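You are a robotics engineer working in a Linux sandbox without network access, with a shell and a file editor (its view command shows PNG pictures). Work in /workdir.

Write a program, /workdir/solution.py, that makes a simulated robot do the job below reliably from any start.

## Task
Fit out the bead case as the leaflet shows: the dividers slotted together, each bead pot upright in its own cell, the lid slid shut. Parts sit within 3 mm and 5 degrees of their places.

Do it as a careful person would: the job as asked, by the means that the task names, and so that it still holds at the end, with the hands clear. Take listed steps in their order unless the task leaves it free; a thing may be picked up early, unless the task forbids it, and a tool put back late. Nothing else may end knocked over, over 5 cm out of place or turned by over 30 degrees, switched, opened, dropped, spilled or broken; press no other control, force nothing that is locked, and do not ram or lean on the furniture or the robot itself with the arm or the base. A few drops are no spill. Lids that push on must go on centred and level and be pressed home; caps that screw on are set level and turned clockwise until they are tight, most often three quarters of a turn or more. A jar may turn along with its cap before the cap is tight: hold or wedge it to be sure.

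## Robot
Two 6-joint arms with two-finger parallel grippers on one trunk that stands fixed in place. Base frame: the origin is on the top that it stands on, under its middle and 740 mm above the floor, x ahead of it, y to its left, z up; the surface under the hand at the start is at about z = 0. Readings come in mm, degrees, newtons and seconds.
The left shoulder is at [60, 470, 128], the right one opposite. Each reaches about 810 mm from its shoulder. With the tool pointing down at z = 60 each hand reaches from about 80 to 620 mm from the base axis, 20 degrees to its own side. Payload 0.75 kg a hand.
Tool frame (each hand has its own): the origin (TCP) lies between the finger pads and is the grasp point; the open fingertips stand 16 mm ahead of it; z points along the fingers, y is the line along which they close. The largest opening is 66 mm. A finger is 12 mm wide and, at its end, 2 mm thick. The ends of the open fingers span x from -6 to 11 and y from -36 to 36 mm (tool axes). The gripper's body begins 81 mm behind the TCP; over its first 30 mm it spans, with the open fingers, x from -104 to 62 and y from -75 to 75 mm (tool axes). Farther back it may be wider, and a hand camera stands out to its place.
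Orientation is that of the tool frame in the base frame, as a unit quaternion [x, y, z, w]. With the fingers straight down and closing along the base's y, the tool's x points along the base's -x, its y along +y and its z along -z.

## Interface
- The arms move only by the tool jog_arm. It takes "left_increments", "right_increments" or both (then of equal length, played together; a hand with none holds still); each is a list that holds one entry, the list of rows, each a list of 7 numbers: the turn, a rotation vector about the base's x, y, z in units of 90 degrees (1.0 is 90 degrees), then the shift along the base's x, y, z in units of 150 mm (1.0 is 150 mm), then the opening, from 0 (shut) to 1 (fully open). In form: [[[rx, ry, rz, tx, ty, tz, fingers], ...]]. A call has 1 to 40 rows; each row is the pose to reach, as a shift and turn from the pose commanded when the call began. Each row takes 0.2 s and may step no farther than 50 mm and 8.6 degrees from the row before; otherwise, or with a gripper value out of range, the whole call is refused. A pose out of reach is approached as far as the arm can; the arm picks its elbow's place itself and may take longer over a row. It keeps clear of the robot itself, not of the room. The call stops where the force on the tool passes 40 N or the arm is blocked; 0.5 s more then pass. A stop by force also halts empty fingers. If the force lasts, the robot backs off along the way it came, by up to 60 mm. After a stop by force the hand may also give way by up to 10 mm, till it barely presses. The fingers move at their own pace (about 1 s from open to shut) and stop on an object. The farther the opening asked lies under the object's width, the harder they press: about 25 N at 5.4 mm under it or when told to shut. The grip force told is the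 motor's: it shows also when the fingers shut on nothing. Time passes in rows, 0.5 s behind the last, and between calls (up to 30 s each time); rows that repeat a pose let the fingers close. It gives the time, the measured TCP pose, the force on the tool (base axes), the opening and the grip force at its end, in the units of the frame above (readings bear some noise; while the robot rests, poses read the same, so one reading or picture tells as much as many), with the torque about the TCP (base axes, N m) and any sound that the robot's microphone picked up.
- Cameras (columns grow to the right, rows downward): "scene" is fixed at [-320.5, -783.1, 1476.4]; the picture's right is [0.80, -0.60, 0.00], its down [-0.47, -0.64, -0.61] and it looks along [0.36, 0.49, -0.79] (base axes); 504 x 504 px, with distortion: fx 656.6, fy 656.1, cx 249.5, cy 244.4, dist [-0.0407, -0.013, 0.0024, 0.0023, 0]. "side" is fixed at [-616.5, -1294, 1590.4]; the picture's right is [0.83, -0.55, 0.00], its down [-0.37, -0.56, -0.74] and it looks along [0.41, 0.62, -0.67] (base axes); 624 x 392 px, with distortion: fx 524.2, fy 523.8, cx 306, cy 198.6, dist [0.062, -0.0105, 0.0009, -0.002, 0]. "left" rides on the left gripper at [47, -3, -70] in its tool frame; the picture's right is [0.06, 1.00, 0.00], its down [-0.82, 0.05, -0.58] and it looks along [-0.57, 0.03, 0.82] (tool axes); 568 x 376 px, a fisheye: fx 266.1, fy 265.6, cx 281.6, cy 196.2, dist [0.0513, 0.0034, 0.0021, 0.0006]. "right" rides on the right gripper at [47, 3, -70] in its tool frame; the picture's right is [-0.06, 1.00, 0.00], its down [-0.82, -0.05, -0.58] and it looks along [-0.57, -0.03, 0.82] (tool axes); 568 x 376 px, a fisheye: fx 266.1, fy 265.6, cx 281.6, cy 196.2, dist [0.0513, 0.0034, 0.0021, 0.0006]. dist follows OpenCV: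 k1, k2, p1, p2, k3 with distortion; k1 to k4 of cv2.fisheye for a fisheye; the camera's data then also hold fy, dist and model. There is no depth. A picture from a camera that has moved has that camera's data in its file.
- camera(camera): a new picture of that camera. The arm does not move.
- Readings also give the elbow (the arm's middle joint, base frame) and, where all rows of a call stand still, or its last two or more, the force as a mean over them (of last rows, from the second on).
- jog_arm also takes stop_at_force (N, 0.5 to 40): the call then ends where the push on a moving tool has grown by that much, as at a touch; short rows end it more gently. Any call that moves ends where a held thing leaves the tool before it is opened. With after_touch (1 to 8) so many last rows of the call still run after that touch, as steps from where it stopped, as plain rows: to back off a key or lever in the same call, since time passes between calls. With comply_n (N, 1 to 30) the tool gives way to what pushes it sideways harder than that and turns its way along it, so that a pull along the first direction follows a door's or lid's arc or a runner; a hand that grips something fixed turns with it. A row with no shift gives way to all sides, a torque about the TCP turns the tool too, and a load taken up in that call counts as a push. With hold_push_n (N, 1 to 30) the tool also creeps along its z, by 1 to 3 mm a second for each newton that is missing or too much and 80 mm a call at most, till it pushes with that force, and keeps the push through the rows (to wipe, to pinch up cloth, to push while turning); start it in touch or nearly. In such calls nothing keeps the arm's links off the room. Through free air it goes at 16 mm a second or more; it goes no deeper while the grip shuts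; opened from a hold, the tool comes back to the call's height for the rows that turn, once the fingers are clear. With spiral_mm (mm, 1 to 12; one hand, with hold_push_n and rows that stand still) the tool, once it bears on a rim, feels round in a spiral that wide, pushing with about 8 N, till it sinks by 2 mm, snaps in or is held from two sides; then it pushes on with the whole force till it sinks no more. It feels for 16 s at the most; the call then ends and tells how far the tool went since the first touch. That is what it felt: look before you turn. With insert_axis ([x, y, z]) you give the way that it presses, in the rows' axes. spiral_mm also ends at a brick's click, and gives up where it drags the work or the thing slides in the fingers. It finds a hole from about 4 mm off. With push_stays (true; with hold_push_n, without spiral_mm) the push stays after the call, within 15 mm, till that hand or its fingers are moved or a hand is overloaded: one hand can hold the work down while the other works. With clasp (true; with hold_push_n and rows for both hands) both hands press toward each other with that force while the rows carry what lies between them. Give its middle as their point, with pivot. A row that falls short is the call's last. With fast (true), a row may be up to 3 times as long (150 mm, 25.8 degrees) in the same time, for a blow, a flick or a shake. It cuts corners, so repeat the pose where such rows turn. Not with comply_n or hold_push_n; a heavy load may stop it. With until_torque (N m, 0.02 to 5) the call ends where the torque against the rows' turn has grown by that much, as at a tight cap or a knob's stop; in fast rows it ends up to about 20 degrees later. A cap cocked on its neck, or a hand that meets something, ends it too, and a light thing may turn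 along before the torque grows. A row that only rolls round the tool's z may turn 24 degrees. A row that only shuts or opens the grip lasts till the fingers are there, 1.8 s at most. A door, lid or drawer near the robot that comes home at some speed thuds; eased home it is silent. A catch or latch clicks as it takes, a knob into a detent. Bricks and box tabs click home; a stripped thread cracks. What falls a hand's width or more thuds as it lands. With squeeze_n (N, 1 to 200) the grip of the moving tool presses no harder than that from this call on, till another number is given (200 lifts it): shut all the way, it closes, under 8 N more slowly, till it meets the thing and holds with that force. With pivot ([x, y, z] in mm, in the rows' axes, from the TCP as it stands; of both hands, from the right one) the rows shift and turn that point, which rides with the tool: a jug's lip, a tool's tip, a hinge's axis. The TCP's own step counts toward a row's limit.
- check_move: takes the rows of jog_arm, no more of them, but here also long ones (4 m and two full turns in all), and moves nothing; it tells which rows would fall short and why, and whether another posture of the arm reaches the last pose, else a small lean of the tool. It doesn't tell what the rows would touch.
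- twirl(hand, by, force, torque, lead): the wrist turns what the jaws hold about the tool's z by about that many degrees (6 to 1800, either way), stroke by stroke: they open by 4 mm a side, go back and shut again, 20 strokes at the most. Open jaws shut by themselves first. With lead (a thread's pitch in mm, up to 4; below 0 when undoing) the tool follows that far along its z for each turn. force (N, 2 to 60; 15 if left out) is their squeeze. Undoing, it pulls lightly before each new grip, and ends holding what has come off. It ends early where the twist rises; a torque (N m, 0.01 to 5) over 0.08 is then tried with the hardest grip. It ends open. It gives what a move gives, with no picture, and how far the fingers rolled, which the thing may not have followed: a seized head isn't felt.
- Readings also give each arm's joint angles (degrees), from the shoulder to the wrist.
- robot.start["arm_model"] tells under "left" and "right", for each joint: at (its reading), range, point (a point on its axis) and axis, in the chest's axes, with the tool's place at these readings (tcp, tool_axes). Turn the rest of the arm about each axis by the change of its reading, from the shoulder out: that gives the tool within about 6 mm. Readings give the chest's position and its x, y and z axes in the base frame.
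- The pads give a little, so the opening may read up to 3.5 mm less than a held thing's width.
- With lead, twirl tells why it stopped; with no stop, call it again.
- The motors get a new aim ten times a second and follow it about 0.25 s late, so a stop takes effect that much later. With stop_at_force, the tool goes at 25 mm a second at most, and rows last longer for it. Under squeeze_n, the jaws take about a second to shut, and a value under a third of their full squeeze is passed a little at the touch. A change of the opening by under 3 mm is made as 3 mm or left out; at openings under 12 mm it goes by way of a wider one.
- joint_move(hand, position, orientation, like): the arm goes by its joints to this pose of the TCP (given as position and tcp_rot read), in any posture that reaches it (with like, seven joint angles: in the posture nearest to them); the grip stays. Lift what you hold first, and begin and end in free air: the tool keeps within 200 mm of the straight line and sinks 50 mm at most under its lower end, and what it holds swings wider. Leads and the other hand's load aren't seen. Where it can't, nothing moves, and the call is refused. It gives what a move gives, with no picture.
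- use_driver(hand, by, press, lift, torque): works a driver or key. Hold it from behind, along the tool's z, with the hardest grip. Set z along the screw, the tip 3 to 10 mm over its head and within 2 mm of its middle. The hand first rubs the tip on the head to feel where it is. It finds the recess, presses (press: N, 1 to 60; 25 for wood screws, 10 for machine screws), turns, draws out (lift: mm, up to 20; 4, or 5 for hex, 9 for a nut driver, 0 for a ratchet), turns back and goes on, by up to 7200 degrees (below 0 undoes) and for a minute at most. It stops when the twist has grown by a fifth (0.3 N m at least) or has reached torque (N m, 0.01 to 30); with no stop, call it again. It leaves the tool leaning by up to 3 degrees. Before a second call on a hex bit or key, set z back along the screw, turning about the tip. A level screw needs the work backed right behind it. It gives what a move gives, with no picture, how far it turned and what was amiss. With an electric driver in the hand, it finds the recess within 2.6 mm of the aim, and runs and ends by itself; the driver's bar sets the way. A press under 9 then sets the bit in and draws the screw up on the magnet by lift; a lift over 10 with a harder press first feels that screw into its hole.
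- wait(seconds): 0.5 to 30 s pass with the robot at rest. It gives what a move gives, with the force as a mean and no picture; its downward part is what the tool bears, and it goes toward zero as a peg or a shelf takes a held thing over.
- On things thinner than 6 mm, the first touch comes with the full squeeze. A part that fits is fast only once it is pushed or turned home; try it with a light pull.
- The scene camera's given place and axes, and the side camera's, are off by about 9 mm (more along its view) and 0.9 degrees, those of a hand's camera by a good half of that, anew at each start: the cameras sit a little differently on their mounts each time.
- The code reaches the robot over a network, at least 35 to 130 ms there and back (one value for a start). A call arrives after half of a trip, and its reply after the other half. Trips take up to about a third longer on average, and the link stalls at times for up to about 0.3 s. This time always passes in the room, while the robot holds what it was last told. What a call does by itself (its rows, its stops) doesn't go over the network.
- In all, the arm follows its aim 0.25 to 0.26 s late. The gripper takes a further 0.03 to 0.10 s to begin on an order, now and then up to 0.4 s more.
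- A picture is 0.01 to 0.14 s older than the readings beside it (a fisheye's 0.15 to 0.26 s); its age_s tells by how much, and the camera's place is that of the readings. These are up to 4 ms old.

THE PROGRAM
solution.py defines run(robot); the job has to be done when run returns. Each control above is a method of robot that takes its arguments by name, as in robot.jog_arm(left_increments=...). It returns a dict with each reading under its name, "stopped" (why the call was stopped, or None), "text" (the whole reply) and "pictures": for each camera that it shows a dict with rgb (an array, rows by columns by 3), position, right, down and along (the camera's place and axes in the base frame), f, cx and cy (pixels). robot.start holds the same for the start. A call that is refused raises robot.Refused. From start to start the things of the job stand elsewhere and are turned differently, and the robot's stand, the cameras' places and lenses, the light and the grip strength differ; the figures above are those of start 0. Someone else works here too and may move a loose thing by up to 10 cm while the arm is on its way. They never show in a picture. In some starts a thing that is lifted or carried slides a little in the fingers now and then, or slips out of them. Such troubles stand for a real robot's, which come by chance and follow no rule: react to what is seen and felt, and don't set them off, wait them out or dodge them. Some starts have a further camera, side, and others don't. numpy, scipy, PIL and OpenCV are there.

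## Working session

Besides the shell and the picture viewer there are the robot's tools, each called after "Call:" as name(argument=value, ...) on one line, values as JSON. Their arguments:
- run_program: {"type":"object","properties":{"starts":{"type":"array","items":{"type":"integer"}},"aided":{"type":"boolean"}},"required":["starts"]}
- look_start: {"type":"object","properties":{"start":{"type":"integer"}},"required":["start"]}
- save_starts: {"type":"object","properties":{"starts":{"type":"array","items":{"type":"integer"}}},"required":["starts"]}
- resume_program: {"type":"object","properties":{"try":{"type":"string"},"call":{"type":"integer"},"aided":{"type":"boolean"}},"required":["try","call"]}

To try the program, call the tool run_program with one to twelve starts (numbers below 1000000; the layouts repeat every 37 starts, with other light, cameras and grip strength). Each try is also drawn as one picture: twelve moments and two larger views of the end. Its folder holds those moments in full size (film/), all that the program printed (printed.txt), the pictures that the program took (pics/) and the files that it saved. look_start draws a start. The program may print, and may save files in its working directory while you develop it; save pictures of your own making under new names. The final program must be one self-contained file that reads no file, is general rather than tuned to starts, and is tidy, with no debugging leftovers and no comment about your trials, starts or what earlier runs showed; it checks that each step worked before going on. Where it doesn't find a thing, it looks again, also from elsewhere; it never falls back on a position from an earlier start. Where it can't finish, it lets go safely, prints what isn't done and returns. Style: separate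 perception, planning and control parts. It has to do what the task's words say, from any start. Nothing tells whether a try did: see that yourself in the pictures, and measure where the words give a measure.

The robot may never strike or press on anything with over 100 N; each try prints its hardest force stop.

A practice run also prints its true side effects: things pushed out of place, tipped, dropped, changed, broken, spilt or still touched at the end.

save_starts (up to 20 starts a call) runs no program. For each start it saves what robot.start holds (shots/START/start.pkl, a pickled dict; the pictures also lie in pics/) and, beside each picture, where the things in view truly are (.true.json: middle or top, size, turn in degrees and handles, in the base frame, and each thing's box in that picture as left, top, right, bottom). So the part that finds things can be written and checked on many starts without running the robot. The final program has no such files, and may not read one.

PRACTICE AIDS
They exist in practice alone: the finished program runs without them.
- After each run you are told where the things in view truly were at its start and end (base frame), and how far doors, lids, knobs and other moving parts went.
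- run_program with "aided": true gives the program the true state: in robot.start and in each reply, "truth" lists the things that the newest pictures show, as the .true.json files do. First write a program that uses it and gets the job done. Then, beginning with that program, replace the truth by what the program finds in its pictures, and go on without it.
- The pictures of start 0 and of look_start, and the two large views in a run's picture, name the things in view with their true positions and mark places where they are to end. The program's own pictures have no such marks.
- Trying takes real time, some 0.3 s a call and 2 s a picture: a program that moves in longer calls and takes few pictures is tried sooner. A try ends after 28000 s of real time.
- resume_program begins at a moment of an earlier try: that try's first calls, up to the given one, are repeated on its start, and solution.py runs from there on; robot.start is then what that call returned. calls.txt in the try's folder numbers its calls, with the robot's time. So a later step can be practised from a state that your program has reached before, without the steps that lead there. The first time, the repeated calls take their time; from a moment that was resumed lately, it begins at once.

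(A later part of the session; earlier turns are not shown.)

```bash
cd /workdir && cat src/60_control.py src/70_scout.py
```

```text
# ======================================================================================
# Control
# ======================================================================================

SAG = np.array([0, -0.148, -0.148, 0, 0, 0])
FRICTION = np.array([0.25, 0.3, 0.45, 0.12, 0.13, 0.42])
LOADED_FRICTION = np.array([0, 0.065, 0, 0, 0, 0])
ROW_SHIFT, ROW_TURN, MOST_ROWS = 48.0, 8.3, 40


class Link:
    """The line to the robot; hands each reply's readings to the world model."""

    def __init__(self, robot, world):
        self.robot, self.world = robot, world
        world.note(robot.start)

    def call(self, name, **arguments):
        try:
            reply = getattr(self.robot, name)(**arguments)
        except self.robot.Refused as refusal:
            raise Trouble(f"{name} was refused: {refusal}") from refusal
        if "left_position" in reply:
            self.world.note(reply)
        return reply


class Drive:
    """Moves one arm in the space of its joint readings and makes up for sag and joint friction."""

    def __init__(self, link, wrist):
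        self.link, self.wrist, self.arm = link, wrist, wrist.arm
        self.aim, self.adrift = self.arm.forward(wrist.q), True
        self.opening = min(wrist.gap, FULL_GAP)
        self.bias, self.grit = np.zeros(6), np.ones(6)

    def rows(self, aims, opening):
        rows = [[*untwist(pose @ inverse(self.aim))[:3] / 90, *(pose - self.aim)[:3, 3] / 150, opening / FULL_GAP] for pose in aims]
        return {self.wrist.side + "_increments": [rows]}

    def permits(self, postures, opening):
        """Asks the robot whether the arm could go through some postures."""
        way = [*np.linspace(self.wrist.q, postures[0], 9)[1:], *postures[1:]]
        reply = self.link.call("check_move", **self.rows([self.arm.forward(self.resting(q)) for q in way], opening))
        return "fall short" not in reply["text"]

    def play(self, aims):
        """Sends commanded poses as rows."""
        poses, last = [], self.aim
        for pose in aims:
            distance, angle = apart(last, pose)
            count = max(1, math.ceil(distance / ROW_SHIFT), math.ceil(angle / ROW_TURN))
            poses += [between(last, pose, (k + 1) / count) for k in range(count)]
            last = pose
        while poses:
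            chunk = [poses.pop(0)]
            while poses and len(chunk) < MOST_ROWS and apart(self.aim, poses[0])[1] < 170:
                chunk.append(poses.pop(0))
            reply = self.link.call("jog_arm", **self.rows(chunk, self.opening))
            hitch = reply["stopped"] or next((key for key in reply if "out of reach" in key), None)
            if hitch:
                self.aim, self.adrift = self.arm.forward(self.resting(self.wrist.q)), True
                raise Trouble(f"the {self.wrist.side} arm stopped: {hitch}")
            self.aim = chunk[-1]

    def resting(self, q):
        """The command under which the arm rests at some readings."""
        return q + SAG * self.arm.loads(q) + self.bias

    def follow(self, path, learn):
        """Leads each joint by its friction, then rests the aim where no joint creeps on."""
        path, aims = np.array([self.wrist.q, *path]), []
        for k in range(1, len(path)):
            way = np.clip((path[min(k + 1, len(path) - 1)] - path[max(k - 2, 0)]) / 0.1, -1, 1)
            aims.append(self.resting(path[k]) + way * (FRICTION + LOADED_FRICTION * self.arm.loads(path[k])) * self.grit)
        self.play([self.arm.forward(q) for q in (*aims, aims[-1], *[self.resting(path[-1])] * 3)])
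        if learn:
            miss = np.clip(path[-1] - self.wrist.q, -0.5, 0.5) * np.abs(way)
            self.bias += 0.12 * miss
            self.grit = np.clip(self.grit + 0.15 * miss * way, 0.4, 2.0)

    def set_fingers(self, opening):
        self.opening = opening
        self.play([self.aim] * 3)

    def anchor(self):
        """Gives the arm an absolute aim, so that later increments start from a known pose."""
        q = self.resting(self.wrist.q)
        q += max(0, 30 - q[2]) * np.array([0, -0.7, 1, 0, -0.3, 0])
        aim = self.arm.forward(q)
        self.link.call("joint_move", hand=self.wrist.side, position=aim[:3, 3].tolist(),
                       orientation=Rotation.from_matrix(aim[:3, :3]).as_quat().tolist(), like=np.insert(q, 2, 0).tolist())
        self.aim, self.adrift = aim, False


def eased(count):
    """Shares of a way, in steps that begin and end gently."""
    return (1 - np.cos(np.linspace(0, math.pi, count + 1)[1:])) / 2


class Hand:
    """One arm with its gripper and camera, moved to true poses in the room."""

    def __init__(self, link, planner, side):
        self.link, self.planner, self.side, self.world = link, planner, side, link.world
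        self.wrist = self.world.wrists[side]
        self.drive, self.width = Drive(link, self.wrist), 0.0

    @property
    def load(self):
        return next((thing for thing in self.world.parts if thing.carrier is self.wrist), None)

    def picture(self):
        return View(self.world, self.side, self.link.call("camera", camera=self.side)["pictures"][self.side])

    def follow(self, path, touching=False):
        try:
            self.drive.follow(path, learn=not touching)
        except Trouble:
            self.link.call("wait", seconds=1.0)
            raise
        finally:
            self.check_hold()

    def travel(self, q, gap=FULL_GAP):
        """Goes through free air to a posture; empty fingers open to the gap on the way."""
        if self.drive.adrift:
            self.drive.anchor()
        load, path = self.load, []
        corners = self.planner.path(self.side, q, self.wrist.gap if load else max(gap, self.wrist.gap), load)
        for a, b in zip(corners, corners[1:]):
            shares = eased(1 + len(self.planner.line(self.side, a, b, 22 if load else 28)))
            path += [a + (b - a) * share for share in shares]
        self.drive.opening = self.drive.opening if load else gap
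        self.follow(path or [q])

    def travel_to(self, pose, gap=FULL_GAP):
        q = self.wrist.readings(pose)
        if q is None or q[2] < 22:
            raise Trouble(f"the {self.side} hand cannot reach that far")
        self.travel(q, gap)

    def park(self):
        rest = self.planner.rest(self.side)
        if np.abs(self.wrist.q - rest).max() > 4:
            self.travel(rest)

    def slide(self, pose, step=9.0, touching=False):
        """Moves the tool on a straight line."""
        here = self.wrist.pose()
        distance, angle = apart(here, pose)
        count = max(1, math.ceil(distance / step), math.ceil(angle / 3))
        path = [self.wrist.readings(between(here, pose, share)) for share in eased(count)]
        if any(q is None for q in path):
            raise Trouble(f"the {self.side} hand cannot reach that far")
        self.follow(path, touching)

    def miss(self, pose):
        """How far the fingertips or the load are from where a tool pose puts them: across and up."""
        here, load = self.wrist.pose(), self.load
        points = apply(inverse(here) @ load.pose(), load.shape.skin) if load else TIP[None]
        errors = apply(here, points) - apply(pose, points)
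        return np.linalg.norm(errors[:, :2], axis=1).max(), errors[np.argmax(np.abs(errors[:, 2])), 2]

    def settle(self, pose, across=0.9, up=1.8, tries=5):
        """Goes to a pose and corrects until the joints have come to rest near enough to it."""
        for _ in range(tries):
            miss = self.miss(pose)
            if miss[0] < across and abs(miss[1]) < up:
                break
            self.slide(pose)

    def lift(self, height):
        """Goes straight up, or as far up as the arm reaches."""
        for share in (1.0, 0.8, 0.6, 0.4):
            pose = shift(z=height * share) @ self.wrist.pose()
            q = self.wrist.readings(pose)
            if q is not None and q[2] > 23:
                return self.slide(pose, touching=True)

    def check_hold(self):
        load = self.load
        if load and not 0.8 * self.width - 2 < self.wrist.gap < self.width + 3:
            load.lose()
            raise Trouble(f"the {load.name} is not in the fingers")

    def grasp(self, thing, spin, grip):
        """Shuts the fingers; they centre the part between them."""
        off = untwist(inverse(thing.pose() @ spin @ grip.pose) @ self.wrist.pose()) * (0, 1, 0, 1, 0, 1)
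        self.drive.set_fingers(0.0)
        self.width = grip.width
        thing.put(self.wrist.pose() @ inverse(grip.pose @ twist(off)), free_doubt(0.3, 0.6), self.wrist)
        thing.loosen((0, 1.5, 0, 1, 0, 1))
        self.check_hold()
# ======================================================================================
# The job: looking around
# ======================================================================================

STANDING_ROAMS = [level_doubt(0.1, 0.05, 0.02), level_doubt(4, 2), level_doubt(18, 9)]
LYING_ROAMS = [lying_doubt(0.3, 0.5), lying_doubt(5, 5)]
HELD_ROAMS = [(0.1, 0.3, 0.1, 0.15, 0.05, 0.15), (0.7, 5, 0.7, 3, 0.3, 3), (2, 18, 2, 9, 0.5, 9)]
OVERVIEWS = (("right", -40), ("left", 100), ("right", -220), ("left", 280))


class Scout:
    """Takes the cameras to where they can find, measure and check things."""

    def __init__(self, world, planner, hands):
        self.world, self.planner, self.hands, self.blank = world, planner, hands, {}

    def look(self, hand):
        """Takes a picture; pots that it shows to be gone from their places count as lost."""
        view, world = hand.picture(), self.world
        for pot in world.pots if world.lid.carrier is None else ():
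            if pot.local is not None and pot.carrier in (None, world.case) and apart(view.camera(), pot.pose())[0] < 330:
                paint = world.paint(view, pot)
                if paint is not None and pot.colour.distance(paint) > 3.5 and not ((fit := world.see(view, pot, 1)) and fit.quality > 0.3):
                    pot.lose()
        return view

    def visit(self, side, target, merit, distances, **options):
        """Brings a camera to the best place that it can get to for a look at a target."""
        for q in self.planner.vantages(self.blank[side], target, merit, distances, **options)[:4]:
            try:
                self.hands[side].travel(q)
                return self.look(self.hands[side])
            except Trouble as trouble:
                print("Looking from elsewhere:", trouble)
        return None

    def alone(self, side):
        """Parks the other hand; this one makes way first if need be."""
        hand, other = self.hands[side], self.hands[self.world.other(side)]
        try:
            other.park()
        except Trouble:
            hand.park()
            other.park()
        return hand

    def calibrate(self):
        """Finds the case and learns both arms' errors from views of it."""
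        world, case, views = self.world, self.world.case, []
        for hand in self.hands.values():
            hand.park()
        for side, y in OVERVIEWS * 2:
            if case.local is None:
                hand = self.alone(side)
                hand.travel(hand.wrist.arm.solve(shift(290, y, 270) @ downward()))
                view = self.own_fingers(hand)
                world.find_case(view, 315, y)
        if case.local is None:
            raise Trouble("the case was not found")
        for side in sorted(SIDES, key=lambda side: side != view.side):
            views += self.study_case(self.alone(side))
        for view in views:
            view.develop(world.gains[view.side])
        x, y = case.pose()[:2, 3]
        mosaic = Mosaic(world, views, (x - 280, x + 280, y - 600, y + 600), 5.0)
        poses = mosaic.sweep(world.board, BOARD_TOP, heading(case.pose()) + np.arange(-6, 7, 2), 3)
        if not world.adopt(world.board, [(pose, level_doubt(6, 1.5)) for pose in poses], views, good=0.6, looks=6):
            raise Trouble("the board was not found")
        world.recalibrate(views)
        self.planner.explored = True
        return views

    def own_fingers(self, hand):
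        """Takes a picture and learns from it how the camera sits on the hand."""
        view = self.blank[hand.side] = hand.picture()
        self.world.see_fingers(view)
        return view

    def study_case(self, hand, wanted=8):
        """Looks at the case from above, then in postures that differ as much as may be."""
        world, case, views, postures = self.world, self.world.case, [], []
        middle = apply(case.pose(), (0, 0, 40))
        above = shift(middle[0] - 15, middle[1] + math.copysign(60, hand.wrist.arm.shoulder[1]), 270) @ downward()
        hand.travel(next(q for share in np.linspace(0, 1, 9) if (q := self.planner.reach(
            hand.side, between(above, hand.wrist.pose(q=self.planner.rest(hand.side)), share))) is not None))
        view = self.own_fingers(hand)

        def merit(view):
            novelty = min(np.linalg.norm((view.q - q) * (2, 1.5, 1, 1, 1, 0.5)) for q in postures)
            return min(view.locate(apply(case.pose(), case.shape.skin))[1].mean(), 0.85) + 0.001 * min(novelty, 25 * len(postures) + 25)

        for _ in range(2 * wanted):
            postures.append(hand.wrist.q)
            if view and (fit := world.see(view, case, 0.58)) and fit.quality >= 0.58:
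                world.balance(view)
                views.append(view)
                if len(views) == wanted:
                    return views
            view = self.visit(hand.side, apply(case.pose(), (0, 0, 40)), merit, (200, 290), slant=20)
        raise Trouble(f"the {hand.side} camera does not show the case well")

    def cover(self, points, views, distances):
        """Adds views until each of the points has been seen from near, as far as the arms allow."""
        def shown(view):
            rays = points - view.camera()[:3, 3]
            length = np.linalg.norm(rays, axis=1)
            near = (length < 1.25 * distances[1]) & (rays[:, 2] < -0.68 * length)
            return near & view.locate(points + (0, 0, 20))[1] & view.locate(points, self.world.screen(view, None))[1]

        views, unseen = list(views), np.ones(len(points), bool)
        for view in views:
            unseen &= ~shown(view)
        while unseen.any():
            first = points[unseen][np.argmin(points[unseen, 1])]
            around = unseen & (np.linalg.norm(points - first, axis=1) < 170)
            side = SIDES[bool(points[around, 1].mean() < 0)]
            self.alone(side)
            view = self.visit(side, points[around].mean(0), lambda view: shown(view) @ (unseen + 2.0 * around), distances)
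            unseen &= np.linalg.norm(points - first, axis=1) > 45
            if view:
                views.append(view)
                unseen &= ~shown(view)
        return views

    def search(self, views=()):
        """Finds the parts whose places are not known: near where they were, then everywhere, then closer."""
        world = self.world
        for radius, distances in ((135, (210, 270)), (math.inf, (270, 330)), (math.inf, (190, 240))):
            missing = [thing for thing in world.parts if thing.local is None]
            points = apply(world.board.pose(), lattice(np.arange(-240, 241, 30), np.arange(-420, 511, 30), [15]))
            points = points[Solids(self.planner.fixtures()).distances(points).min(0) > 5]
            points = points[Solids(world.placed()).distances(points).min(0) > 8]
            if radius < math.inf:
                places = [thing.last_seen[:2] for thing in missing if thing.last_seen is not None]
                points = points[[any(math.dist(point[:2], place) < radius for place in places) for point in points]]
            if missing and len(points):
                low, high = points.min(0) - 50, points.max(0) + 50
                seen, views = self.cover(points, views, distances), ()
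                if seen:
                    world.find(missing, seen, (low[0], high[0], low[1], high[1]))
        missing = [thing.name for thing in world.parts if thing.local is None]
        if missing:
            raise Trouble("not found: " + ", ".join(missing))

    def watch(self, side, things, distances=(170, 300), **options):
        """Brings a camera to where it measures some things best."""
        middle = np.mean([apply(thing.pose(), thing.shape.middle) for thing in things], 0)
        return self.visit(side, middle, lambda view: -sum(self.world.vagueness(view, thing) for thing in things),
                          distances, slant=35, aside=0.6, **options)

    def confirm(self, views, thing):
        """Whether the views show a thing about where it is expected; None if it is out of their sight."""
        held, is_case = isinstance(thing.carrier, Wrist), thing is self.world.case
        enough = 0.46 if is_case else 0.24 if not is_pot(thing) else 0.3 if held else 0.35
        roams = HELD_ROAMS if held else LYING_ROAMS if lean(thing.pose()) > 30 else STANDING_ROAMS[:2 + is_case]
        quality = self.world.follow(views, thing, roams, enough)
        return None if quality is None else quality >= enough

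    def take_stock(self, things):
        """Checks where the case is, and that those of the things that were put in it are still there."""
        world, case = self.world, self.world.case
        free = [side for side in SIDES if self.hands[side].load is None]
        if len(free) < 2 and self.confirm([self.look(hand) for hand in self.hands.values()], case):
            return
        for side in sorted(free, key=lambda side: side != self.nearest_side(case)) * 2:
            self.alone(side)
            view = self.watch(side, [case, *(thing for thing in things if thing.carrier is case)], (170, 240))
            if view and (self.confirm([view], case) or world.find_case(view, *case.pose()[:2, 3])):
                for thing in things:
                    if thing.carrier is case and not self.confirm([view], thing):
                        self.inspect(side, thing)
                return
        raise Trouble("the case does not show")

    def inspect(self, side, thing):
        """Looks twice from near for a thing in the case before it counts as lost."""
        for _ in range(2):
            view = self.watch(side, [thing], (130, 200))
            if view:
                self.confirm([view], self.world.case)
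            if view is None or thing.local is None or self.confirm([view], thing) is not False:
                return
        thing.lose()

    def nearest_side(self, thing):
        return min(SIDES, key=lambda side: np.linalg.norm(self.world.wrists[side].arm.shoulder - thing.pose()[:3, 3]))

    def examine_lying(self, pot):
        """Takes a close look at a pot on its side to be sure which end is the cap."""
        side, evidence = self.nearest_side(pot), 0.0
        self.alone(side)
        for _ in range(3):
            view = self.watch(side, [pot], (150, 200))
            if view is None or pot.local is None:
                raise Trouble(f"the {pot.name} does not show")
            pose = pot.pose()
            if not self.world.adopt(pot, [(pose @ flip, lying_doubt(3, 10)) for flip in (turn(), turn(x=180))], [view], 0.33):
                pot.lose()
                raise Trouble(f"the {pot.name} has been moved")
            evidence = evidence * np.sign(pose[:3, 2] @ pot.pose()[:3, 2]) + self.world.cap_evidence(view, pot)
            if evidence < 0:
                pot.put(pot.pose() @ turn(x=180), lying_doubt(1.5, 3))
                evidence = -evidence
            if evidence > 1.5:
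                break
```

```bash
cd /workdir && cat src/80_job.py exp/debug.py tools/mk.sh tools/tr.sh tools/dev.py
```

```text
# ======================================================================================
# The job: fitting out the case
# ======================================================================================

ATTEMPTS = 10
FIRST_BAR, LAST_BAR, SEATED_DEGREES = 1.8, 2.7, 3.5


class Job:
    def __init__(self, robot):
        self.world = world = World({side: Arm(side, robot.start) for side in SIDES})
        self.planner = Planner(world, lambda side, *way: self.hands[side].drive.permits(*way))
        link = Link(robot, world)
        self.hands = {side: Hand(link, self.planner, side) for side in SIDES}
        self.scout = Scout(world, self.planner, self.hands)
        self.steps = dict([*zip(world.long, LONG_SLOTS), *zip(world.short, SHORT_SLOTS), *zip(world.pots, CELLS),
                           (world.lid, LID_SHUT)])
        self.bars = dict.fromkeys(self.steps, FIRST_BAR)

    def prepare(self):
        self.scout.search(self.scout.calibrate())
        for thing in (*self.world.long, *self.world.short, self.world.lid):
            self.planner.note_stand(thing)

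    def offset(self, thing, place):
        """How far a part is from a place in the case, in mm and degrees."""
        relation = inverse(self.world.case.pose() @ place) @ thing.pose()
        relation[2, 3] = max(relation[2, 3], 0)
        if thing.shape.slim and abs(relation[1, 3]) < 5:
            relation[1, 3] = 0
        angle = lean(relation) if is_pot(thing) else min(apart(spin, relation)[1] for spin in handling(thing).spins)
        return np.linalg.norm(relation[:3, 3]), angle

    def seated(self, thing):
        """Whether a part sits in its place."""
        if thing.carrier is not self.world.case:
            return False
        distance, angle = self.offset(thing, self.steps[thing])
        return distance < self.bars[thing] and angle < SEATED_DEGREES

    def plan(self, thing):
        case = self.world.case.pose()
        if is_pot(thing):
            waystations = self.planner.pot_waystations(thing)
        else:
            kin = next(group for group in (self.world.long, self.world.short, [thing]) if thing in group)
            waystations = [case @ self.steps[other] for other in kin if other is not thing and not self.seated(other)]
            waystations += [self.planner.stands[thing][0]] * (thing.shape.slim and thing.carrier is not None)
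        return self.planner.route(thing, case @ self.steps[thing], waystations)

    def fit(self, thing):
        """Brings a part to its place, by as many moves and new tries as it takes."""
        upset = False
        for _ in range(ATTEMPTS):
            if self.seated(thing):
                break
            try:
                if upset:
                    self.withdraw()
                    if not (self.lid_engaged() and isinstance(thing.carrier, Wrist)):
                        self.scout.take_stock(self.world.pots if is_pot(thing) else [thing])
                upset = False
                if not self.seated(thing):
                    self.move(thing)
            except Trouble as trouble:
                print(f"Trying the {thing.name} again:", trouble)
                upset = True
        self.bars[thing] = LAST_BAR
        if not self.seated(thing):
            raise Trouble(f"the {thing.name} cannot be brought to its place")

    def move(self, thing):
        """Brings a part to its place or one move nearer to it."""
        held = isinstance(thing.carrier, Wrist)
        if thing.carrier is self.world.case:
            self.bars[thing] = min(self.bars[thing] + 0.2, LAST_BAR)
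        if not held:
            self.scout.search()
            if is_pot(thing) and 30 < lean(thing.pose()) < 150:
                self.scout.examine_lying(thing)
        move = self.plan(thing)
        hand = self.scout.alone(move.side)
        if not held:
            self.pick(hand, thing, move)
        if thing is self.world.lid:
            self.slide_in(hand, thing, move)
        else:
            self.set_down(hand, thing, move)

    def withdraw(self):
        """Brings low hands straight up; empty fingers open a little first."""
        for hand in self.hands.values():
            load = hand.load
            points = apply(load.pose(), load.shape.skin) if load else apply(hand.wrist.pose(), TIP[None])
            if not load and hand.drive.opening == 0:
                hand.drive.set_fingers(max(hand.wrist.gap + 6, 14))
            if points[:, 2].min() < SAFE_HEIGHT - 4 and not (load is self.world.lid and self.lid_engaged()):
                hand.lift(SAFE_HEIGHT + 5 - points[:, 2].min())

    def pick(self, hand, thing, move):
        grip, planned = move.take.spin @ move.grip.pose, thing.pose()
        self.planner.failures.append((hand.side, planned @ grip))
        above_top = apply(planned, thing.shape.skin)[:, 2].max() - apply(planned @ grip, TIP)[2] + 9
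        hand.travel_to(shift(z=move.take.rise) @ planned @ grip, move.take.gap)
        for height in (above_top, 0):
            view = self.scout.look(hand)
            if thing.carrier is self.world.case:
                self.scout.confirm([view], self.world.case)
            if not self.scout.confirm([view], thing) and (is_pot(thing) or thing.carrier is None):
                thing.lose()
            if any(part.local is None for part in self.world.parts) or apart(planned, thing.pose())[0] > 8:
                raise Trouble("something has been moved")
            hand.slide(shift(z=height) @ thing.pose() @ grip)
            hand.settle(shift(z=height) @ thing.pose() @ grip, 1.2, 1.5 if height == 0 else 3)
        hand.grasp(thing, move.take.spin, move.grip)
        if not (thing is self.world.lid and self.lid_engaged()):
            hand.lift(move.take.rise)
        self.planner.failures.pop()

    def measure(self, thing, *hands):
        """Sees how a held part sits in the fingers and where the case is."""
        views, case = [self.scout.look(hand) for hand in hands], self.world.case
        if self.scout.confirm(views, case) is False and (not is_pot(thing) or apart(thing.pose(), case.pose())[0] < 130):
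            raise Trouble("the case does not show where it was")
        if not self.scout.confirm(views, thing):
            raise Trouble(f"the {thing.name} does not show where it should be")

    def set_down(self, hand, thing, move):
        world, helper = self.world, self.hands[self.world.other(hand.side)]
        inside = world.ground(move.pose[:3, 3]) > BOARD_TOP
        support = world.case if inside else world.board
        place = inverse(support.pose()) @ move.pose

        def goal(height):
            return shift(z=height) @ support.pose() @ place @ move.leave.spin @ inverse(thing.pose()) @ hand.wrist.pose()

        hand.travel_to(goal(move.leave.rise))
        eyes = [hand]
        if not is_pot(thing) and self.scout.watch(helper.side, [thing, world.case], other_at=[hand.wrist.readings(goal(0))]):
            eyes = [helper, hand]
        self.measure(thing, *eyes)
        if np.greater(apart(move.grip.pose, inverse(thing.pose()) @ hand.wrist.pose()), (4, 5)).any():
            raise Trouble(f"the {thing.name} sits otherwise in the fingers than planned")
        for height in (28, 5) if is_pot(thing) else (57, 48, 39, 31, 20):
            held = inverse(hand.wrist.pose()) @ thing.pose()
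            hand.slide(goal(height), 5.0)
            self.measure(thing, *eyes)
            if apart(held, inverse(hand.wrist.pose()) @ thing.pose())[1] > (6.0 if is_pot(thing) else 2.0):
                raise Trouble(f"the {thing.name} has caught on something")
            hand.settle(goal(height), 0.8, 2.5, 4)
        hand.slide(goal(-1.0), 5.0, touching=True)
        hand.settle(goal(-1.0), 1.0, 2.0, 3)
        self.measure(thing, *eyes)
        pose = thing.pose()
        hand.drive.set_fingers(move.leave.gap)
        if is_pot(thing):
            pose = shift(*(pose - support.pose() @ place)[:2, 3]) @ support.pose() @ place
        doubt = free_doubt(1, 1) if not is_pot(thing) else lying_doubt(2, 2) if lean(pose) > 30 else level_doubt(1.5, 0.1, 0.25)
        thing.put(pose, doubt, support if inside else None)
        hand.lift(move.leave.rise)
        self.measure(thing, *eyes)

    def lid_out(self):
        """How far the lid is from being shut, along its grooves."""
        return -(inverse(self.world.case.pose() @ LID_SHUT) @ self.world.lid.pose())[1, 3]

    def lid_engaged(self):
        lid = self.world.lid
        return lid.local is not None and self.lid_out() < LID_AT_MOUTH - 2 and self.offset(lid, shift(y=-self.lid_out()) @ LID_SHUT)[0] < 5

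    def lid_goal(self, hand, out, height):
        return self.world.case.pose() @ shift(0, -out, height) @ LID_SHUT @ inverse(self.world.lid.pose()) @ hand.wrist.pose()

    def brace(self, helper):
        """Sets the fingertips behind the case, which would otherwise slide away before the lid."""
        case = self.world.case
        helper.travel_to(case.pose() @ shift(0, 12, 45) @ BRACE)
        for away in (shift(0, 7, 18), shift(0, 2, 0)):
            self.scout.confirm([self.scout.look(helper)], case)
            helper.slide(case.pose() @ away @ BRACE)
        helper.settle(case.pose() @ BRACE, 1.0, 3.0)

    def slide_in(self, hand, lid, move):
        world, helper = self.world, self.hands[self.world.other(hand.side)]
        goal = functools.partial(self.lid_goal, hand)
        if not self.lid_engaged():
            hand.travel_to(goal(LID_AT_MOUTH + 14, 25))
            self.scout.watch(helper.side, [lid, world.case], other_at=[hand.wrist.readings(goal(LID_AT_MOUTH, 0))])
            for out in (LID_AT_MOUTH + 9, LID_AT_MOUTH + 5):
                self.measure(lid, helper, hand)
                hand.slide(goal(out, MOUTH_MIDDLE))
                hand.settle(goal(out, MOUTH_MIDDLE), 1.2, 1.5)
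            self.measure(lid, helper, hand)
        self.brace(helper)
        try:
            if not self.lid_engaged():
                self.enter(hand, helper)
            self.push_home(hand, helper)
            hand.slide(hand.wrist.pose(), touching=True)
            pose = lid.pose()
            hand.drive.set_fingers(move.leave.gap)
            lid.put(pose, free_doubt(1, 0.5), world.case)
            hand.lift(45)
        finally:
            helper.slide(shift(0, 10, 45) @ helper.wrist.pose(), touching=True)
        self.measure(lid, helper, hand)

    def enter(self, hand, helper):
        """Leads the lid's nose over the sill and under the lips of the grooves."""
        goal = functools.partial(self.lid_goal, hand)
        for _ in range(4):
            self.measure(self.world.lid, helper, hand)
            hand.settle(goal(LID_AT_MOUTH + 2.5, MOUTH_MIDDLE), 1.0, 1.0, 8)
            for out, height in ((LID_AT_MOUTH - 4, MOUTH_MIDDLE), (LID_AT_MOUTH - 14, 1.2)):
                hand.slide(goal(out, height), 2.0, touching=True)
                self.measure(self.world.lid, helper, hand)
            if self.lid_out() < LID_AT_MOUTH - 6:
                return
            hand.slide(goal(LID_AT_MOUTH + 6, MOUTH_MIDDLE), touching=True)
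        raise Trouble("the lid does not enter its grooves")

    def push_home(self, hand, helper):
        """Pushes the lid on in stages, and a little harder where it lags."""
        beyond = 4.0
        while (out := self.lid_out()) > 0.8 and beyond < 18:
            aim = max(out - 45, 0)
            hand.slide(self.lid_goal(hand, aim - beyond, 0.8), 5.0, touching=True)
            self.measure(self.world.lid, helper, hand)
            beyond += 4 * (out - self.lid_out() < 5)

    def let_go(self, hand):
        """Lays a held part down at a free place; a lid in its grooves stays there."""
        load, tool, solids = hand.load, hand.wrist.pose(), self.planner.obstacles(hand.load)
        points = apply(load.pose(), load.shape.skin)
        foot = (*points[:, :2].mean(0), points[:, 2].min() - 1)
        places = [] if load is self.world.lid and self.lid_engaged() else self.planner.free_places(load)
        poses = [shift(*place[:3, 3] - foot) @ tool for place in places]
        rooms = [(self.planner.clearance(hand.side, q, hand.wrist.gap, solids, apply(inverse(tool), points)), k)
                 for k, pose in enumerate(poses) if (q := self.planner.reach(hand.side, pose)) is not None]
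        if rooms:
            hand.travel_to(shift(z=SAFE_HEIGHT) @ poses[max(rooms)[1]])
            hand.slide(poses[max(rooms)[1]], touching=True)
        hand.drive.set_fingers(hand.wrist.gap + 10)
        load.put(load.pose(), free_doubt(2, 2))

    def clear_away(self):
        """Leaves both hands empty and out of the way, as far as that can be done."""
        steps = [self.withdraw, *(functools.partial(self.let_go, hand) for hand in self.hands.values() if hand.load),
                 self.withdraw, *(hand.park for hand in self.hands.values())]
        for step in steps:
            try:
                step()
            except Trouble as trouble:
                print("While clearing away:", trouble)

    def run(self):
        world = self.world
        try:
            self.prepare()
            for group in (world.long + world.short, world.pots, [world.lid]):
                for _ in range(3):
                    if not all(map(self.seated, group)):
                        for thing in group:
                            self.fit(thing)
                        self.scout.take_stock(group)
        except Trouble as trouble:
            print("Giving up:", trouble)
        self.clear_away()
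        undone = [thing.name for thing in self.steps if not self.seated(thing)]
        print("Not done: " + ", ".join(undone) if undone else "Done.")


def run(robot):
    Job(robot).run()
import pickle as _pk, time as _tm, os as _os, traceback as _tb
RESUME=None
STOP=None
_F=open('trace.txt','w') if __name__!='x' else None
class _S: calls=0; quiet=0; last=None; t0=_tm.time(); canv={}; truth={}; pic=0
def _log(*a):
    if a==('   -',): return
    _F.write('%3d t%4.0f c%3.0f  '%(_S.calls,_S.last['time'] if _S.last else 0,_tm.process_time())+' '.join(str(x) for x in a)+'\n'); _F.flush()
_print=print
def print(*a,**k): _log('PRINT',*a); _print(*a,**k)
def _r(v,n=1): return '['+' '.join('%.*f'%(n,x) for x in np.ravel(v))+']'
class Rec:
    def __init__(s,robot): s._r=robot; s.start=robot.start; s.Refused=robot.Refused; s.log=[('start',None,robot.start)]; _S.last=robot.start if 'time' in robot.start else None
    def __getattr__(s,n):
        def f(**k):
            _S.calls+=1
            r=getattr(s._r,n)(**k)
            if 'left_position' in r: _S.last=r
            if r.get('stopped'): _log('STOPPED',r['stopped'])
            if n!='camera':
                for key in r:
                    if 'sound' in key or 'hear' in key or 'microphone' in key: _log('SOUND',key,r[key])
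            if n=='camera': _S.pic=_S.calls; _S.truth=r.get('truth') or []
            s.log.append((n,k,{a:b for a,b in r.items() if a!='pictures'})); return r
        return f
def _canvas(rgb,sc=2):
    im=rgb[:,:,::-1].astype(np.float32)/255
    im=(np.clip(im/np.percentile(im,95),0,1)**0.8*255).astype(np.uint8)
    return np.ascontiguousarray(cv2.resize(im,None,fx=sc,fy=sc,interpolation=cv2.INTER_CUBIC))
def _rel(w,t):
    p=inverse(w.case.pose())@t.pose()
    if t is w.case: return _r(untwist(inverse(w.board.pose())@t.pose())[2:]) if w.board.local is not None else ''
    return _r(p[:3,3])+(' ax'+_r(np.degrees(p[:3,2][:2])) if is_pot(t) else ' rot'+_r(untwist(turn(z=-90*round(heading(p)/90))@p)[:3]))
def _true(w,t):
    tr=_S.truth or []; c=[x for x in tr if 'bead case' in x['name'] and x['centre'][2]<80]
    if c and t is w.case: return 'TRUE'+_r(c[0]['centre'],0)+' yaw%d'%(c[0]['yaw']+90)
    if not c or t is w.board: return ''
    C=shift(*c[0]['centre'])@turn(z=c[0]['yaw']+90)@shift(z=-29); p=apply(inverse(w.case.pose()),t.pose()[:3,3])
    o=[x for x in tr if t.name.split()[0] in x['name'].split() and 'board' not in x['name']]
    if not o: return ''
    x=min(o,key=lambda x:np.linalg.norm(apply(inverse(C),x['centre'])-p)); return 'TRUE'+_r(apply(inverse(C),x['centre'])-(0,0,11*(t is w.lid)),0)+' yaw%d tilt%d'%(x['yaw']-c[0]['yaw'],x['tilt'])
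_follow=World.follow
def _draw(w,view,thing):
    if not hasattr(view,'im'): view.im=_canvas(view.data['rgb'])
    tr=Trace(view.picture,thing.shape,inverse(view.camera())@thing.pose(),w.screen(view,thing))
    for u in ((tr.pixels+.5)*2-.5).round().astype(int): view.im[max(u[1],0):u[1]+2,max(u[0],0):u[0]+1]=(0,255,255) if thing is w.case else (255,0,255)
    cv2.imwrite('v%03d.jpg'%getattr(view,'num',0),view.im,[1,88])
_picture=Hand.picture
def picture(h):
    v=_picture(h); v.num=_S.pic; w=h.world; car={id(w.case):'case',**{id(x):k for k,x in w.wrists.items()}}
    _S.moments[v.num]=dict(side=v.side,mean=w.belief.mean.copy(),cov=w.belief.cov.astype(np.float32),gains=dict(w.gains),things=[(t.local,car.get(id(t.carrier))) for t in (w.case,w.board,*w.parts)],wr={k:(x.q,x.gap) for k,x in w.wrists.items()},truth=_S.truth,data={**v.data,'rgb':cv2.imencode('.png',v.data['rgb'])[1]})
    _pk.dump(_S.moments.pop(v.num),open('m%03d.pkl'%v.num,'wb')); return v
_S.moments={}
Hand.picture=picture
_see=World.see; _S.qs=[]
def see(w,view,thing,*a):
    f=_see(w,view,thing,*a); _S.qs.append(view.side[0]+('%.2f'%f.quality if f else '-')); return f
World.see=see
def follow(w,views,thing,*a):
    _S.qs=[]; p0=thing.pose(); q=_follow(w,views,thing,*a)
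    if thing is not w.case or q is None or q<.65 or apart(p0,thing.pose())[0]>.5: _log('  see',thing.name,'%.2f'%q if q is not None else None,','.join(_S.qs),_rel(w,thing),_true(w,thing))
    for v in views: _draw(w,v,thing)
    return q
World.follow=follow
_adopt=World.adopt
def adopt(w,thing,guesses,views,*a,**k):
    _S.quiet+=1
    try: q=_adopt(w,thing,guesses,views,*a,**k)
    finally: _S.quiet-=1
    _log('  adopt',thing.name,'%.2f'%q,len(guesses),_rel(w,thing) if thing.local is not None else None); return q
World.adopt=adopt
def _wrap(cls,name,after=None,before=None):
    f=getattr(cls,name)
    def g(s,*a,**k):
        if before: _log(before(s,*a,**k))
        r=f(s,*a,**k)
        if after: _log(after(s,r,*a,**k))
        return r
    setattr(cls,name,g)
_wrap(Hand,'slide',lambda h,r,p,*a,**k:' slide %s to%s miss%s gap%.1f F%s'%(h.side[0],_r(p[:3,3],0),_r(h.miss(p)),h.wrist.gap,_r(_S.last[h.side+'_ft_force'],0)))
_wrap(Hand,'travel',lambda h,r,q,*a,**k:' travel %s at%s q%s gap%.1f'%(h.side[0],_r(h.wrist.pose()[:3,3],0),_r(h.wrist.q,0),h.wrist.gap))
_wrap(Drive,'set_fingers',lambda d,r,o:' fingers %.0f -> %.1f'%(o,d.wrist.gap))
_wrap(Planner,'route',lambda p,m,t,*a:'ROUTE %s %s grip%s take(c%.2f gap%d room%.1f) to%s lean%.0f leave(c%.2f gap%d room%.1f)'%(t.name,m.side,_r(m.grip.pose[:3,2],2),m.take.cost,m.take.gap,m.take.room,_r(m.pose[:3,3],0),lean(m.pose),m.leave.cost,m.leave.gap,m.leave.room))
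_wrap(Hand,'slide',lambda h,r,*a,**k:'   nose%s'%_r(apply(inverse(h.world.case.pose())@h.load.pose(),[(79,92,0),(-79,92,0)])-[(79,-96,48),(-79,-96,48)]) if h.load is h.world.lid else '   -')
_wrap(World,'cap_evidence',lambda w,r,*a:'  cap %.1f'%r)
def _state(job):
    w=job.world; every=[w.case,w.board,*w.parts]; car={id(w.case):'case',**{id(x):h for h,x in w.wrists.items()}}
    return dict(mean=w.belief.mean,cov=w.belief.cov,gains=w.gains,things=[(t.local,car.get(id(t.carrier)),t.last_seen) for t in every],
      stands=[(p,s.solid) for p,s in job.planner.stands.values()],wr={h:(x.q,x.gap) for h,x in w.wrists.items()},blank={h:(v.data,v.gap) for h,v in job.scout.blank.items()},
      drives={h:{k:v for k,v in x.drive.__dict__.items() if k not in('link','wrist','arm')} for h,x in job.hands.items()},start={k:v for k,v in job._start.items() if k!='pictures'},calls=_S.calls)
def _restore(job,d):
    w=job.world; w.belief.mean,w.belief.cov,w.gains=d['mean'].copy(),d['cov'].copy(),d['gains']; car={'case':w.case,None:None,**w.wrists}
    for t,(l,c,s) in zip([w.case,w.board,*w.parts],d['things']): t.local,t.carrier,t.last_seen=l,car[c],s
    job.planner.stands={t:(p,Solid(s)) for t,(p,s) in zip(w.parts,d['stands'])}; job.planner.explored=True
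    for h in SIDES:
        w.wrists[h].q,w.wrists[h].gap=d['wr'][h][0],d['blank'][h][1]; job.scout.blank[h]=View(w,h,d['blank'][h][0]); w.wrists[h].gap=d['wr'][h][1]; job.hands[h].drive.__dict__.update(d['drives'][h])
    _S.calls=d['calls']
_fit=Job.fit
class _Stop(BaseException): pass
def fit(job,thing,*a,**k):
    if not job.seated(thing):
        _log('=== FIT',thing.name); _pk.dump(_state(job),open('state_%03d.pkl'%_S.calls,'wb'))
        if STOP and thing.name.startswith(STOP): raise _Stop
    return _fit(job,thing,*a,**k)
Job.fit=fit
def run(robot):
    robot=Rec(robot)
    try:
        if RESUME:
            d=_pk.load(open(RESUME,'rb')); robot.start=d['start']; job=Job(robot); _restore(job,d); job.prepare=lambda:None
        else: job=Job(robot)
        job._start=robot.start; job.run()
    except _Stop: pass
    except Exception: _log(_tb.format_exc()); _print(_tb.format_exc()[-900:])
    finally: _pk.dump(robot.log,open('log.pkl','wb')); _print('real %.0f cpu %.0f calls %d'%(_tm.time()-_S.t0,_tm.process_time(),_S.calls))
#!/bin/bash
# mk.sh [STOP name|-] [RESUME state file]
cd /workdir; python3 tools/build.py solution.py exp/debug.py $EXTRA
[ -n "$1" ] && [ "$1" != "-" ] && sed -i "s|^STOP=None|STOP='$1'|" solution.py
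[ -n "$2" ] && sed -i "s|^RESUME=None|RESUME='$2'|" solution.py
python3 -m py_compile solution.py && wc -l solution.py
#!/bin/bash
# tr.sh run from to : compact trace
awk -v a=${2:-0} -v b=${3:-99999} '$1+0>=a && $1+0<=b || $1+0==0' /workdir/runs/$1/trace.txt | sed -E 's/ t *[0-9]+ c *[0-9]+ +/ /; s/long divider /LD/g; s/short divider /SD/g; s/ F\[.*\]$//; s/-0\.0([] ])/0\1/g; s/([ []) *0\.0([] ])/\10\2/g' | cut -c1-175
import glob,pickle,sys,time
for _f in sorted(glob.glob('/workdir/src/*.py')): exec(compile(open(_f).read(),_f,'exec'))
np.set_printoptions(precision=2,suppress=True,linewidth=180)
class _L: pass
def qof(arm,st,side):
    return arm.joints(st)
def load(run):
    log=pickle.load(open(run+'/log.pkl','rb')); out=[]; last=None; start=log[0][2]
    if 'arm_model' not in start: start=pickle.load(open('/workdir/shots/0/start.pkl','rb'))
    arms={h:Arm(h,start) for h in('left','right')}
    for k,(kind,a,r) in enumerate(log):
        if 'right_position' in r: last=r
        for c,p in r.get('pictures',{}).items():
            if c in arms: out.append(dict(data=p,side=c,call=k,tag=a.get('tag','') if isinstance(a,dict) else str(a),truth=r.get('truth'),q={h:qof(arms[h],last,h) for h in arms},gap={h:last[h+'_finger_gap'] for h in arms}))
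    return start,arms,out
def canvas(rgb,sc=2):
    im=rgb[:,:,::-1].astype(np.float32)/255
    im=(np.clip(im/np.percentile(im,90),0,1)**0.75*255).astype(np.uint8)
    return cv2.resize(im,None,fx=sc,fy=sc,interpolation=cv2.INTER_CUBIC)
def dots(im,px,col=(0,255,255),sc=2):
    for u in ((px+.5)*sc-.5).round().astype(int):
        if 0<=u[0]<im.shape[1] and 0<=u[1]<im.shape[0]: im[u[1]:u[1]+1+(sc>3),u[0]:u[0]+1+(sc>3)]=col
def label(im,t,y=18): cv2.putText(im,t,(5,y),0,0.55,(0,255,255),1)
def sheet(ims,cols,out):
    h=max(i.shape[0] for i in ims);w=max(i.shape[1] for i in ims)
    M=np.zeros(((len(ims)+cols-1)//cols*h,cols*w,3),np.uint8)
    for k,i in enumerate(ims): M[(k//cols)*h:(k//cols)*h+i.shape[0],(k%cols)*w:(k%cols)*w+i.shape[1]]=i
    cv2.imwrite(out,M)
NOBLOCK=lambda p:np.zeros(len(p),bool)
def cams(name):
    d=pickle.load(open('/workdir/view/cams_%s.pkl'%name,'rb'))
    for v in d['views']: v['pic']=Picture(v['data'],v['gains']); v['pic'].mask_fingers(v['tool'],v['gap'])
    return d['views'],d['base']
def ortho(v,o,ex,ey,nx,ny,step,grid=10):
    P=np.array(o,float)+np.arange(nx)[None,:,None]*step*np.array(ex)+np.arange(ny)[:,None,None]*step*np.array(ey)
    px=v['pic'].project(apply(inverse(v['cam']),P)).astype(np.float32); im=cv2.remap(canvas(v['data']['rgb'],1),px,None,cv2.INTER_CUBIC)
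    a=np.dot(o,ex); b=np.dot(o,ey); sx=np.sum(ex) if np.abs(ex).max()==1 else 1; sy=np.sum(ey) if np.abs(ey).max()==1 else 1
    for g in np.arange(np.ceil(a/grid)*grid,a+nx*step,grid):
        X=int(round((g-a)/step)); im[::6,X:X+1]=(255,255,0); cv2.putText(im,'%g'%(g*sx),(X+2,12),0,.35,(0,255,255),1)
    for g in np.arange(np.ceil(b/grid)*grid,b+ny*step,grid):
        Y=int(round((g-b)/step)); im[Y:Y+1,::6]=(255,255,0); cv2.putText(im,'%g'%(g*sy),(2,Y-2),0,.35,(0,255,255),1)
    return im
import json
def truth0(s):
    tr={}
    for f in glob.glob(f'/workdir/shots/{s}/pics/*.true.json'):
        for t in json.load(open(f))['things']: tr[t['name'] if 'divider' not in t['name'] else t['name']+str(t['centre'][0])]=t
    cy=[t['centre'][1]+{'woo':0,'sli':245,'lon':245,'sho':245}[n[:3]] for n,t in tr.items() if n[:3] in('woo','sli','lon','sho')][0]
    return cy,tr
def world(s):
    start,arms,ps=load('/workdir/runs/012_start%s'%s); w=World(arms); d=pickle.load(open('/workdir/view/world_%s.pkl'%s,'rb')); V=[]
    w.belief.mean,w.belief.cov,w.gains,w.case.local,w.board.local=d['mean'],d['cov'],d['gains'],d['case'],d['board']
    for p in ps:
        for h in SIDES: w.wrists[h].note(p['q'][h],p['gap'][h])
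        v=View(w,p['side'],p['data']); v.tag=p['tag']; v.truth=p['truth']
        if p['call']: V.append(v)
    return start,w,V
def survey(name):
    d=pickle.load(open('/workdir/view/survey_%s.pkl'%name,'rb')); w=World({h:Arm(h,d['start']) for h in SIDES}); V=[]
    w.belief.mean,w.belief.cov,w.gains,w.case.local,w.board.local=d['mean'].copy(),d['cov'].copy(),d['gains'],d['case'],d['board']
    for v in d['views']:
        a,b=w.wrists[v['side']],w.wrists[w.other(v['side'])]; a.q,a.gap,b.q,b.gap=v['q'],v['gap'],v['oq'],v['og']; V.append(View(w,v['side'],v['data']))
    for h in SIDES: w.wrists[h].q,w.wrists[h].gap=d['wr'][h]
    return w,V,d['region']
def moment(run,*nums):
    """world as it was when the last of these pictures was taken, and the views"""
    w=World({h:Arm(h,_start0()) for h in SIDES}); V=[]
    for n in nums:
        d=pickle.load(open(run+'/m%03d.pkl'%n,'rb')); w.belief.mean,w.belief.cov,w.gains=d['mean'],d['cov'].astype(float)+1e-6*np.eye(len(d['mean'])),d['gains']; car={'case':w.case,None:None,**w.wrists}
        for t,(l,c) in zip([w.case,w.board,*w.parts],d['things']): t.local,t.carrier=l,car[c]
        for h in SIDES: w.wrists[h].q,w.wrists[h].gap=d['wr'][h]
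        v=View(w,d['side'],{**d['data'],'rgb':cv2.imdecode(d['data']['rgb'],1)}); v.truth=d['truth']; V.append(v)
    return w,V

@functools.cache
def _start0(): return pickle.load(open('/workdir/shots/0/start.pkl','rb'))
```

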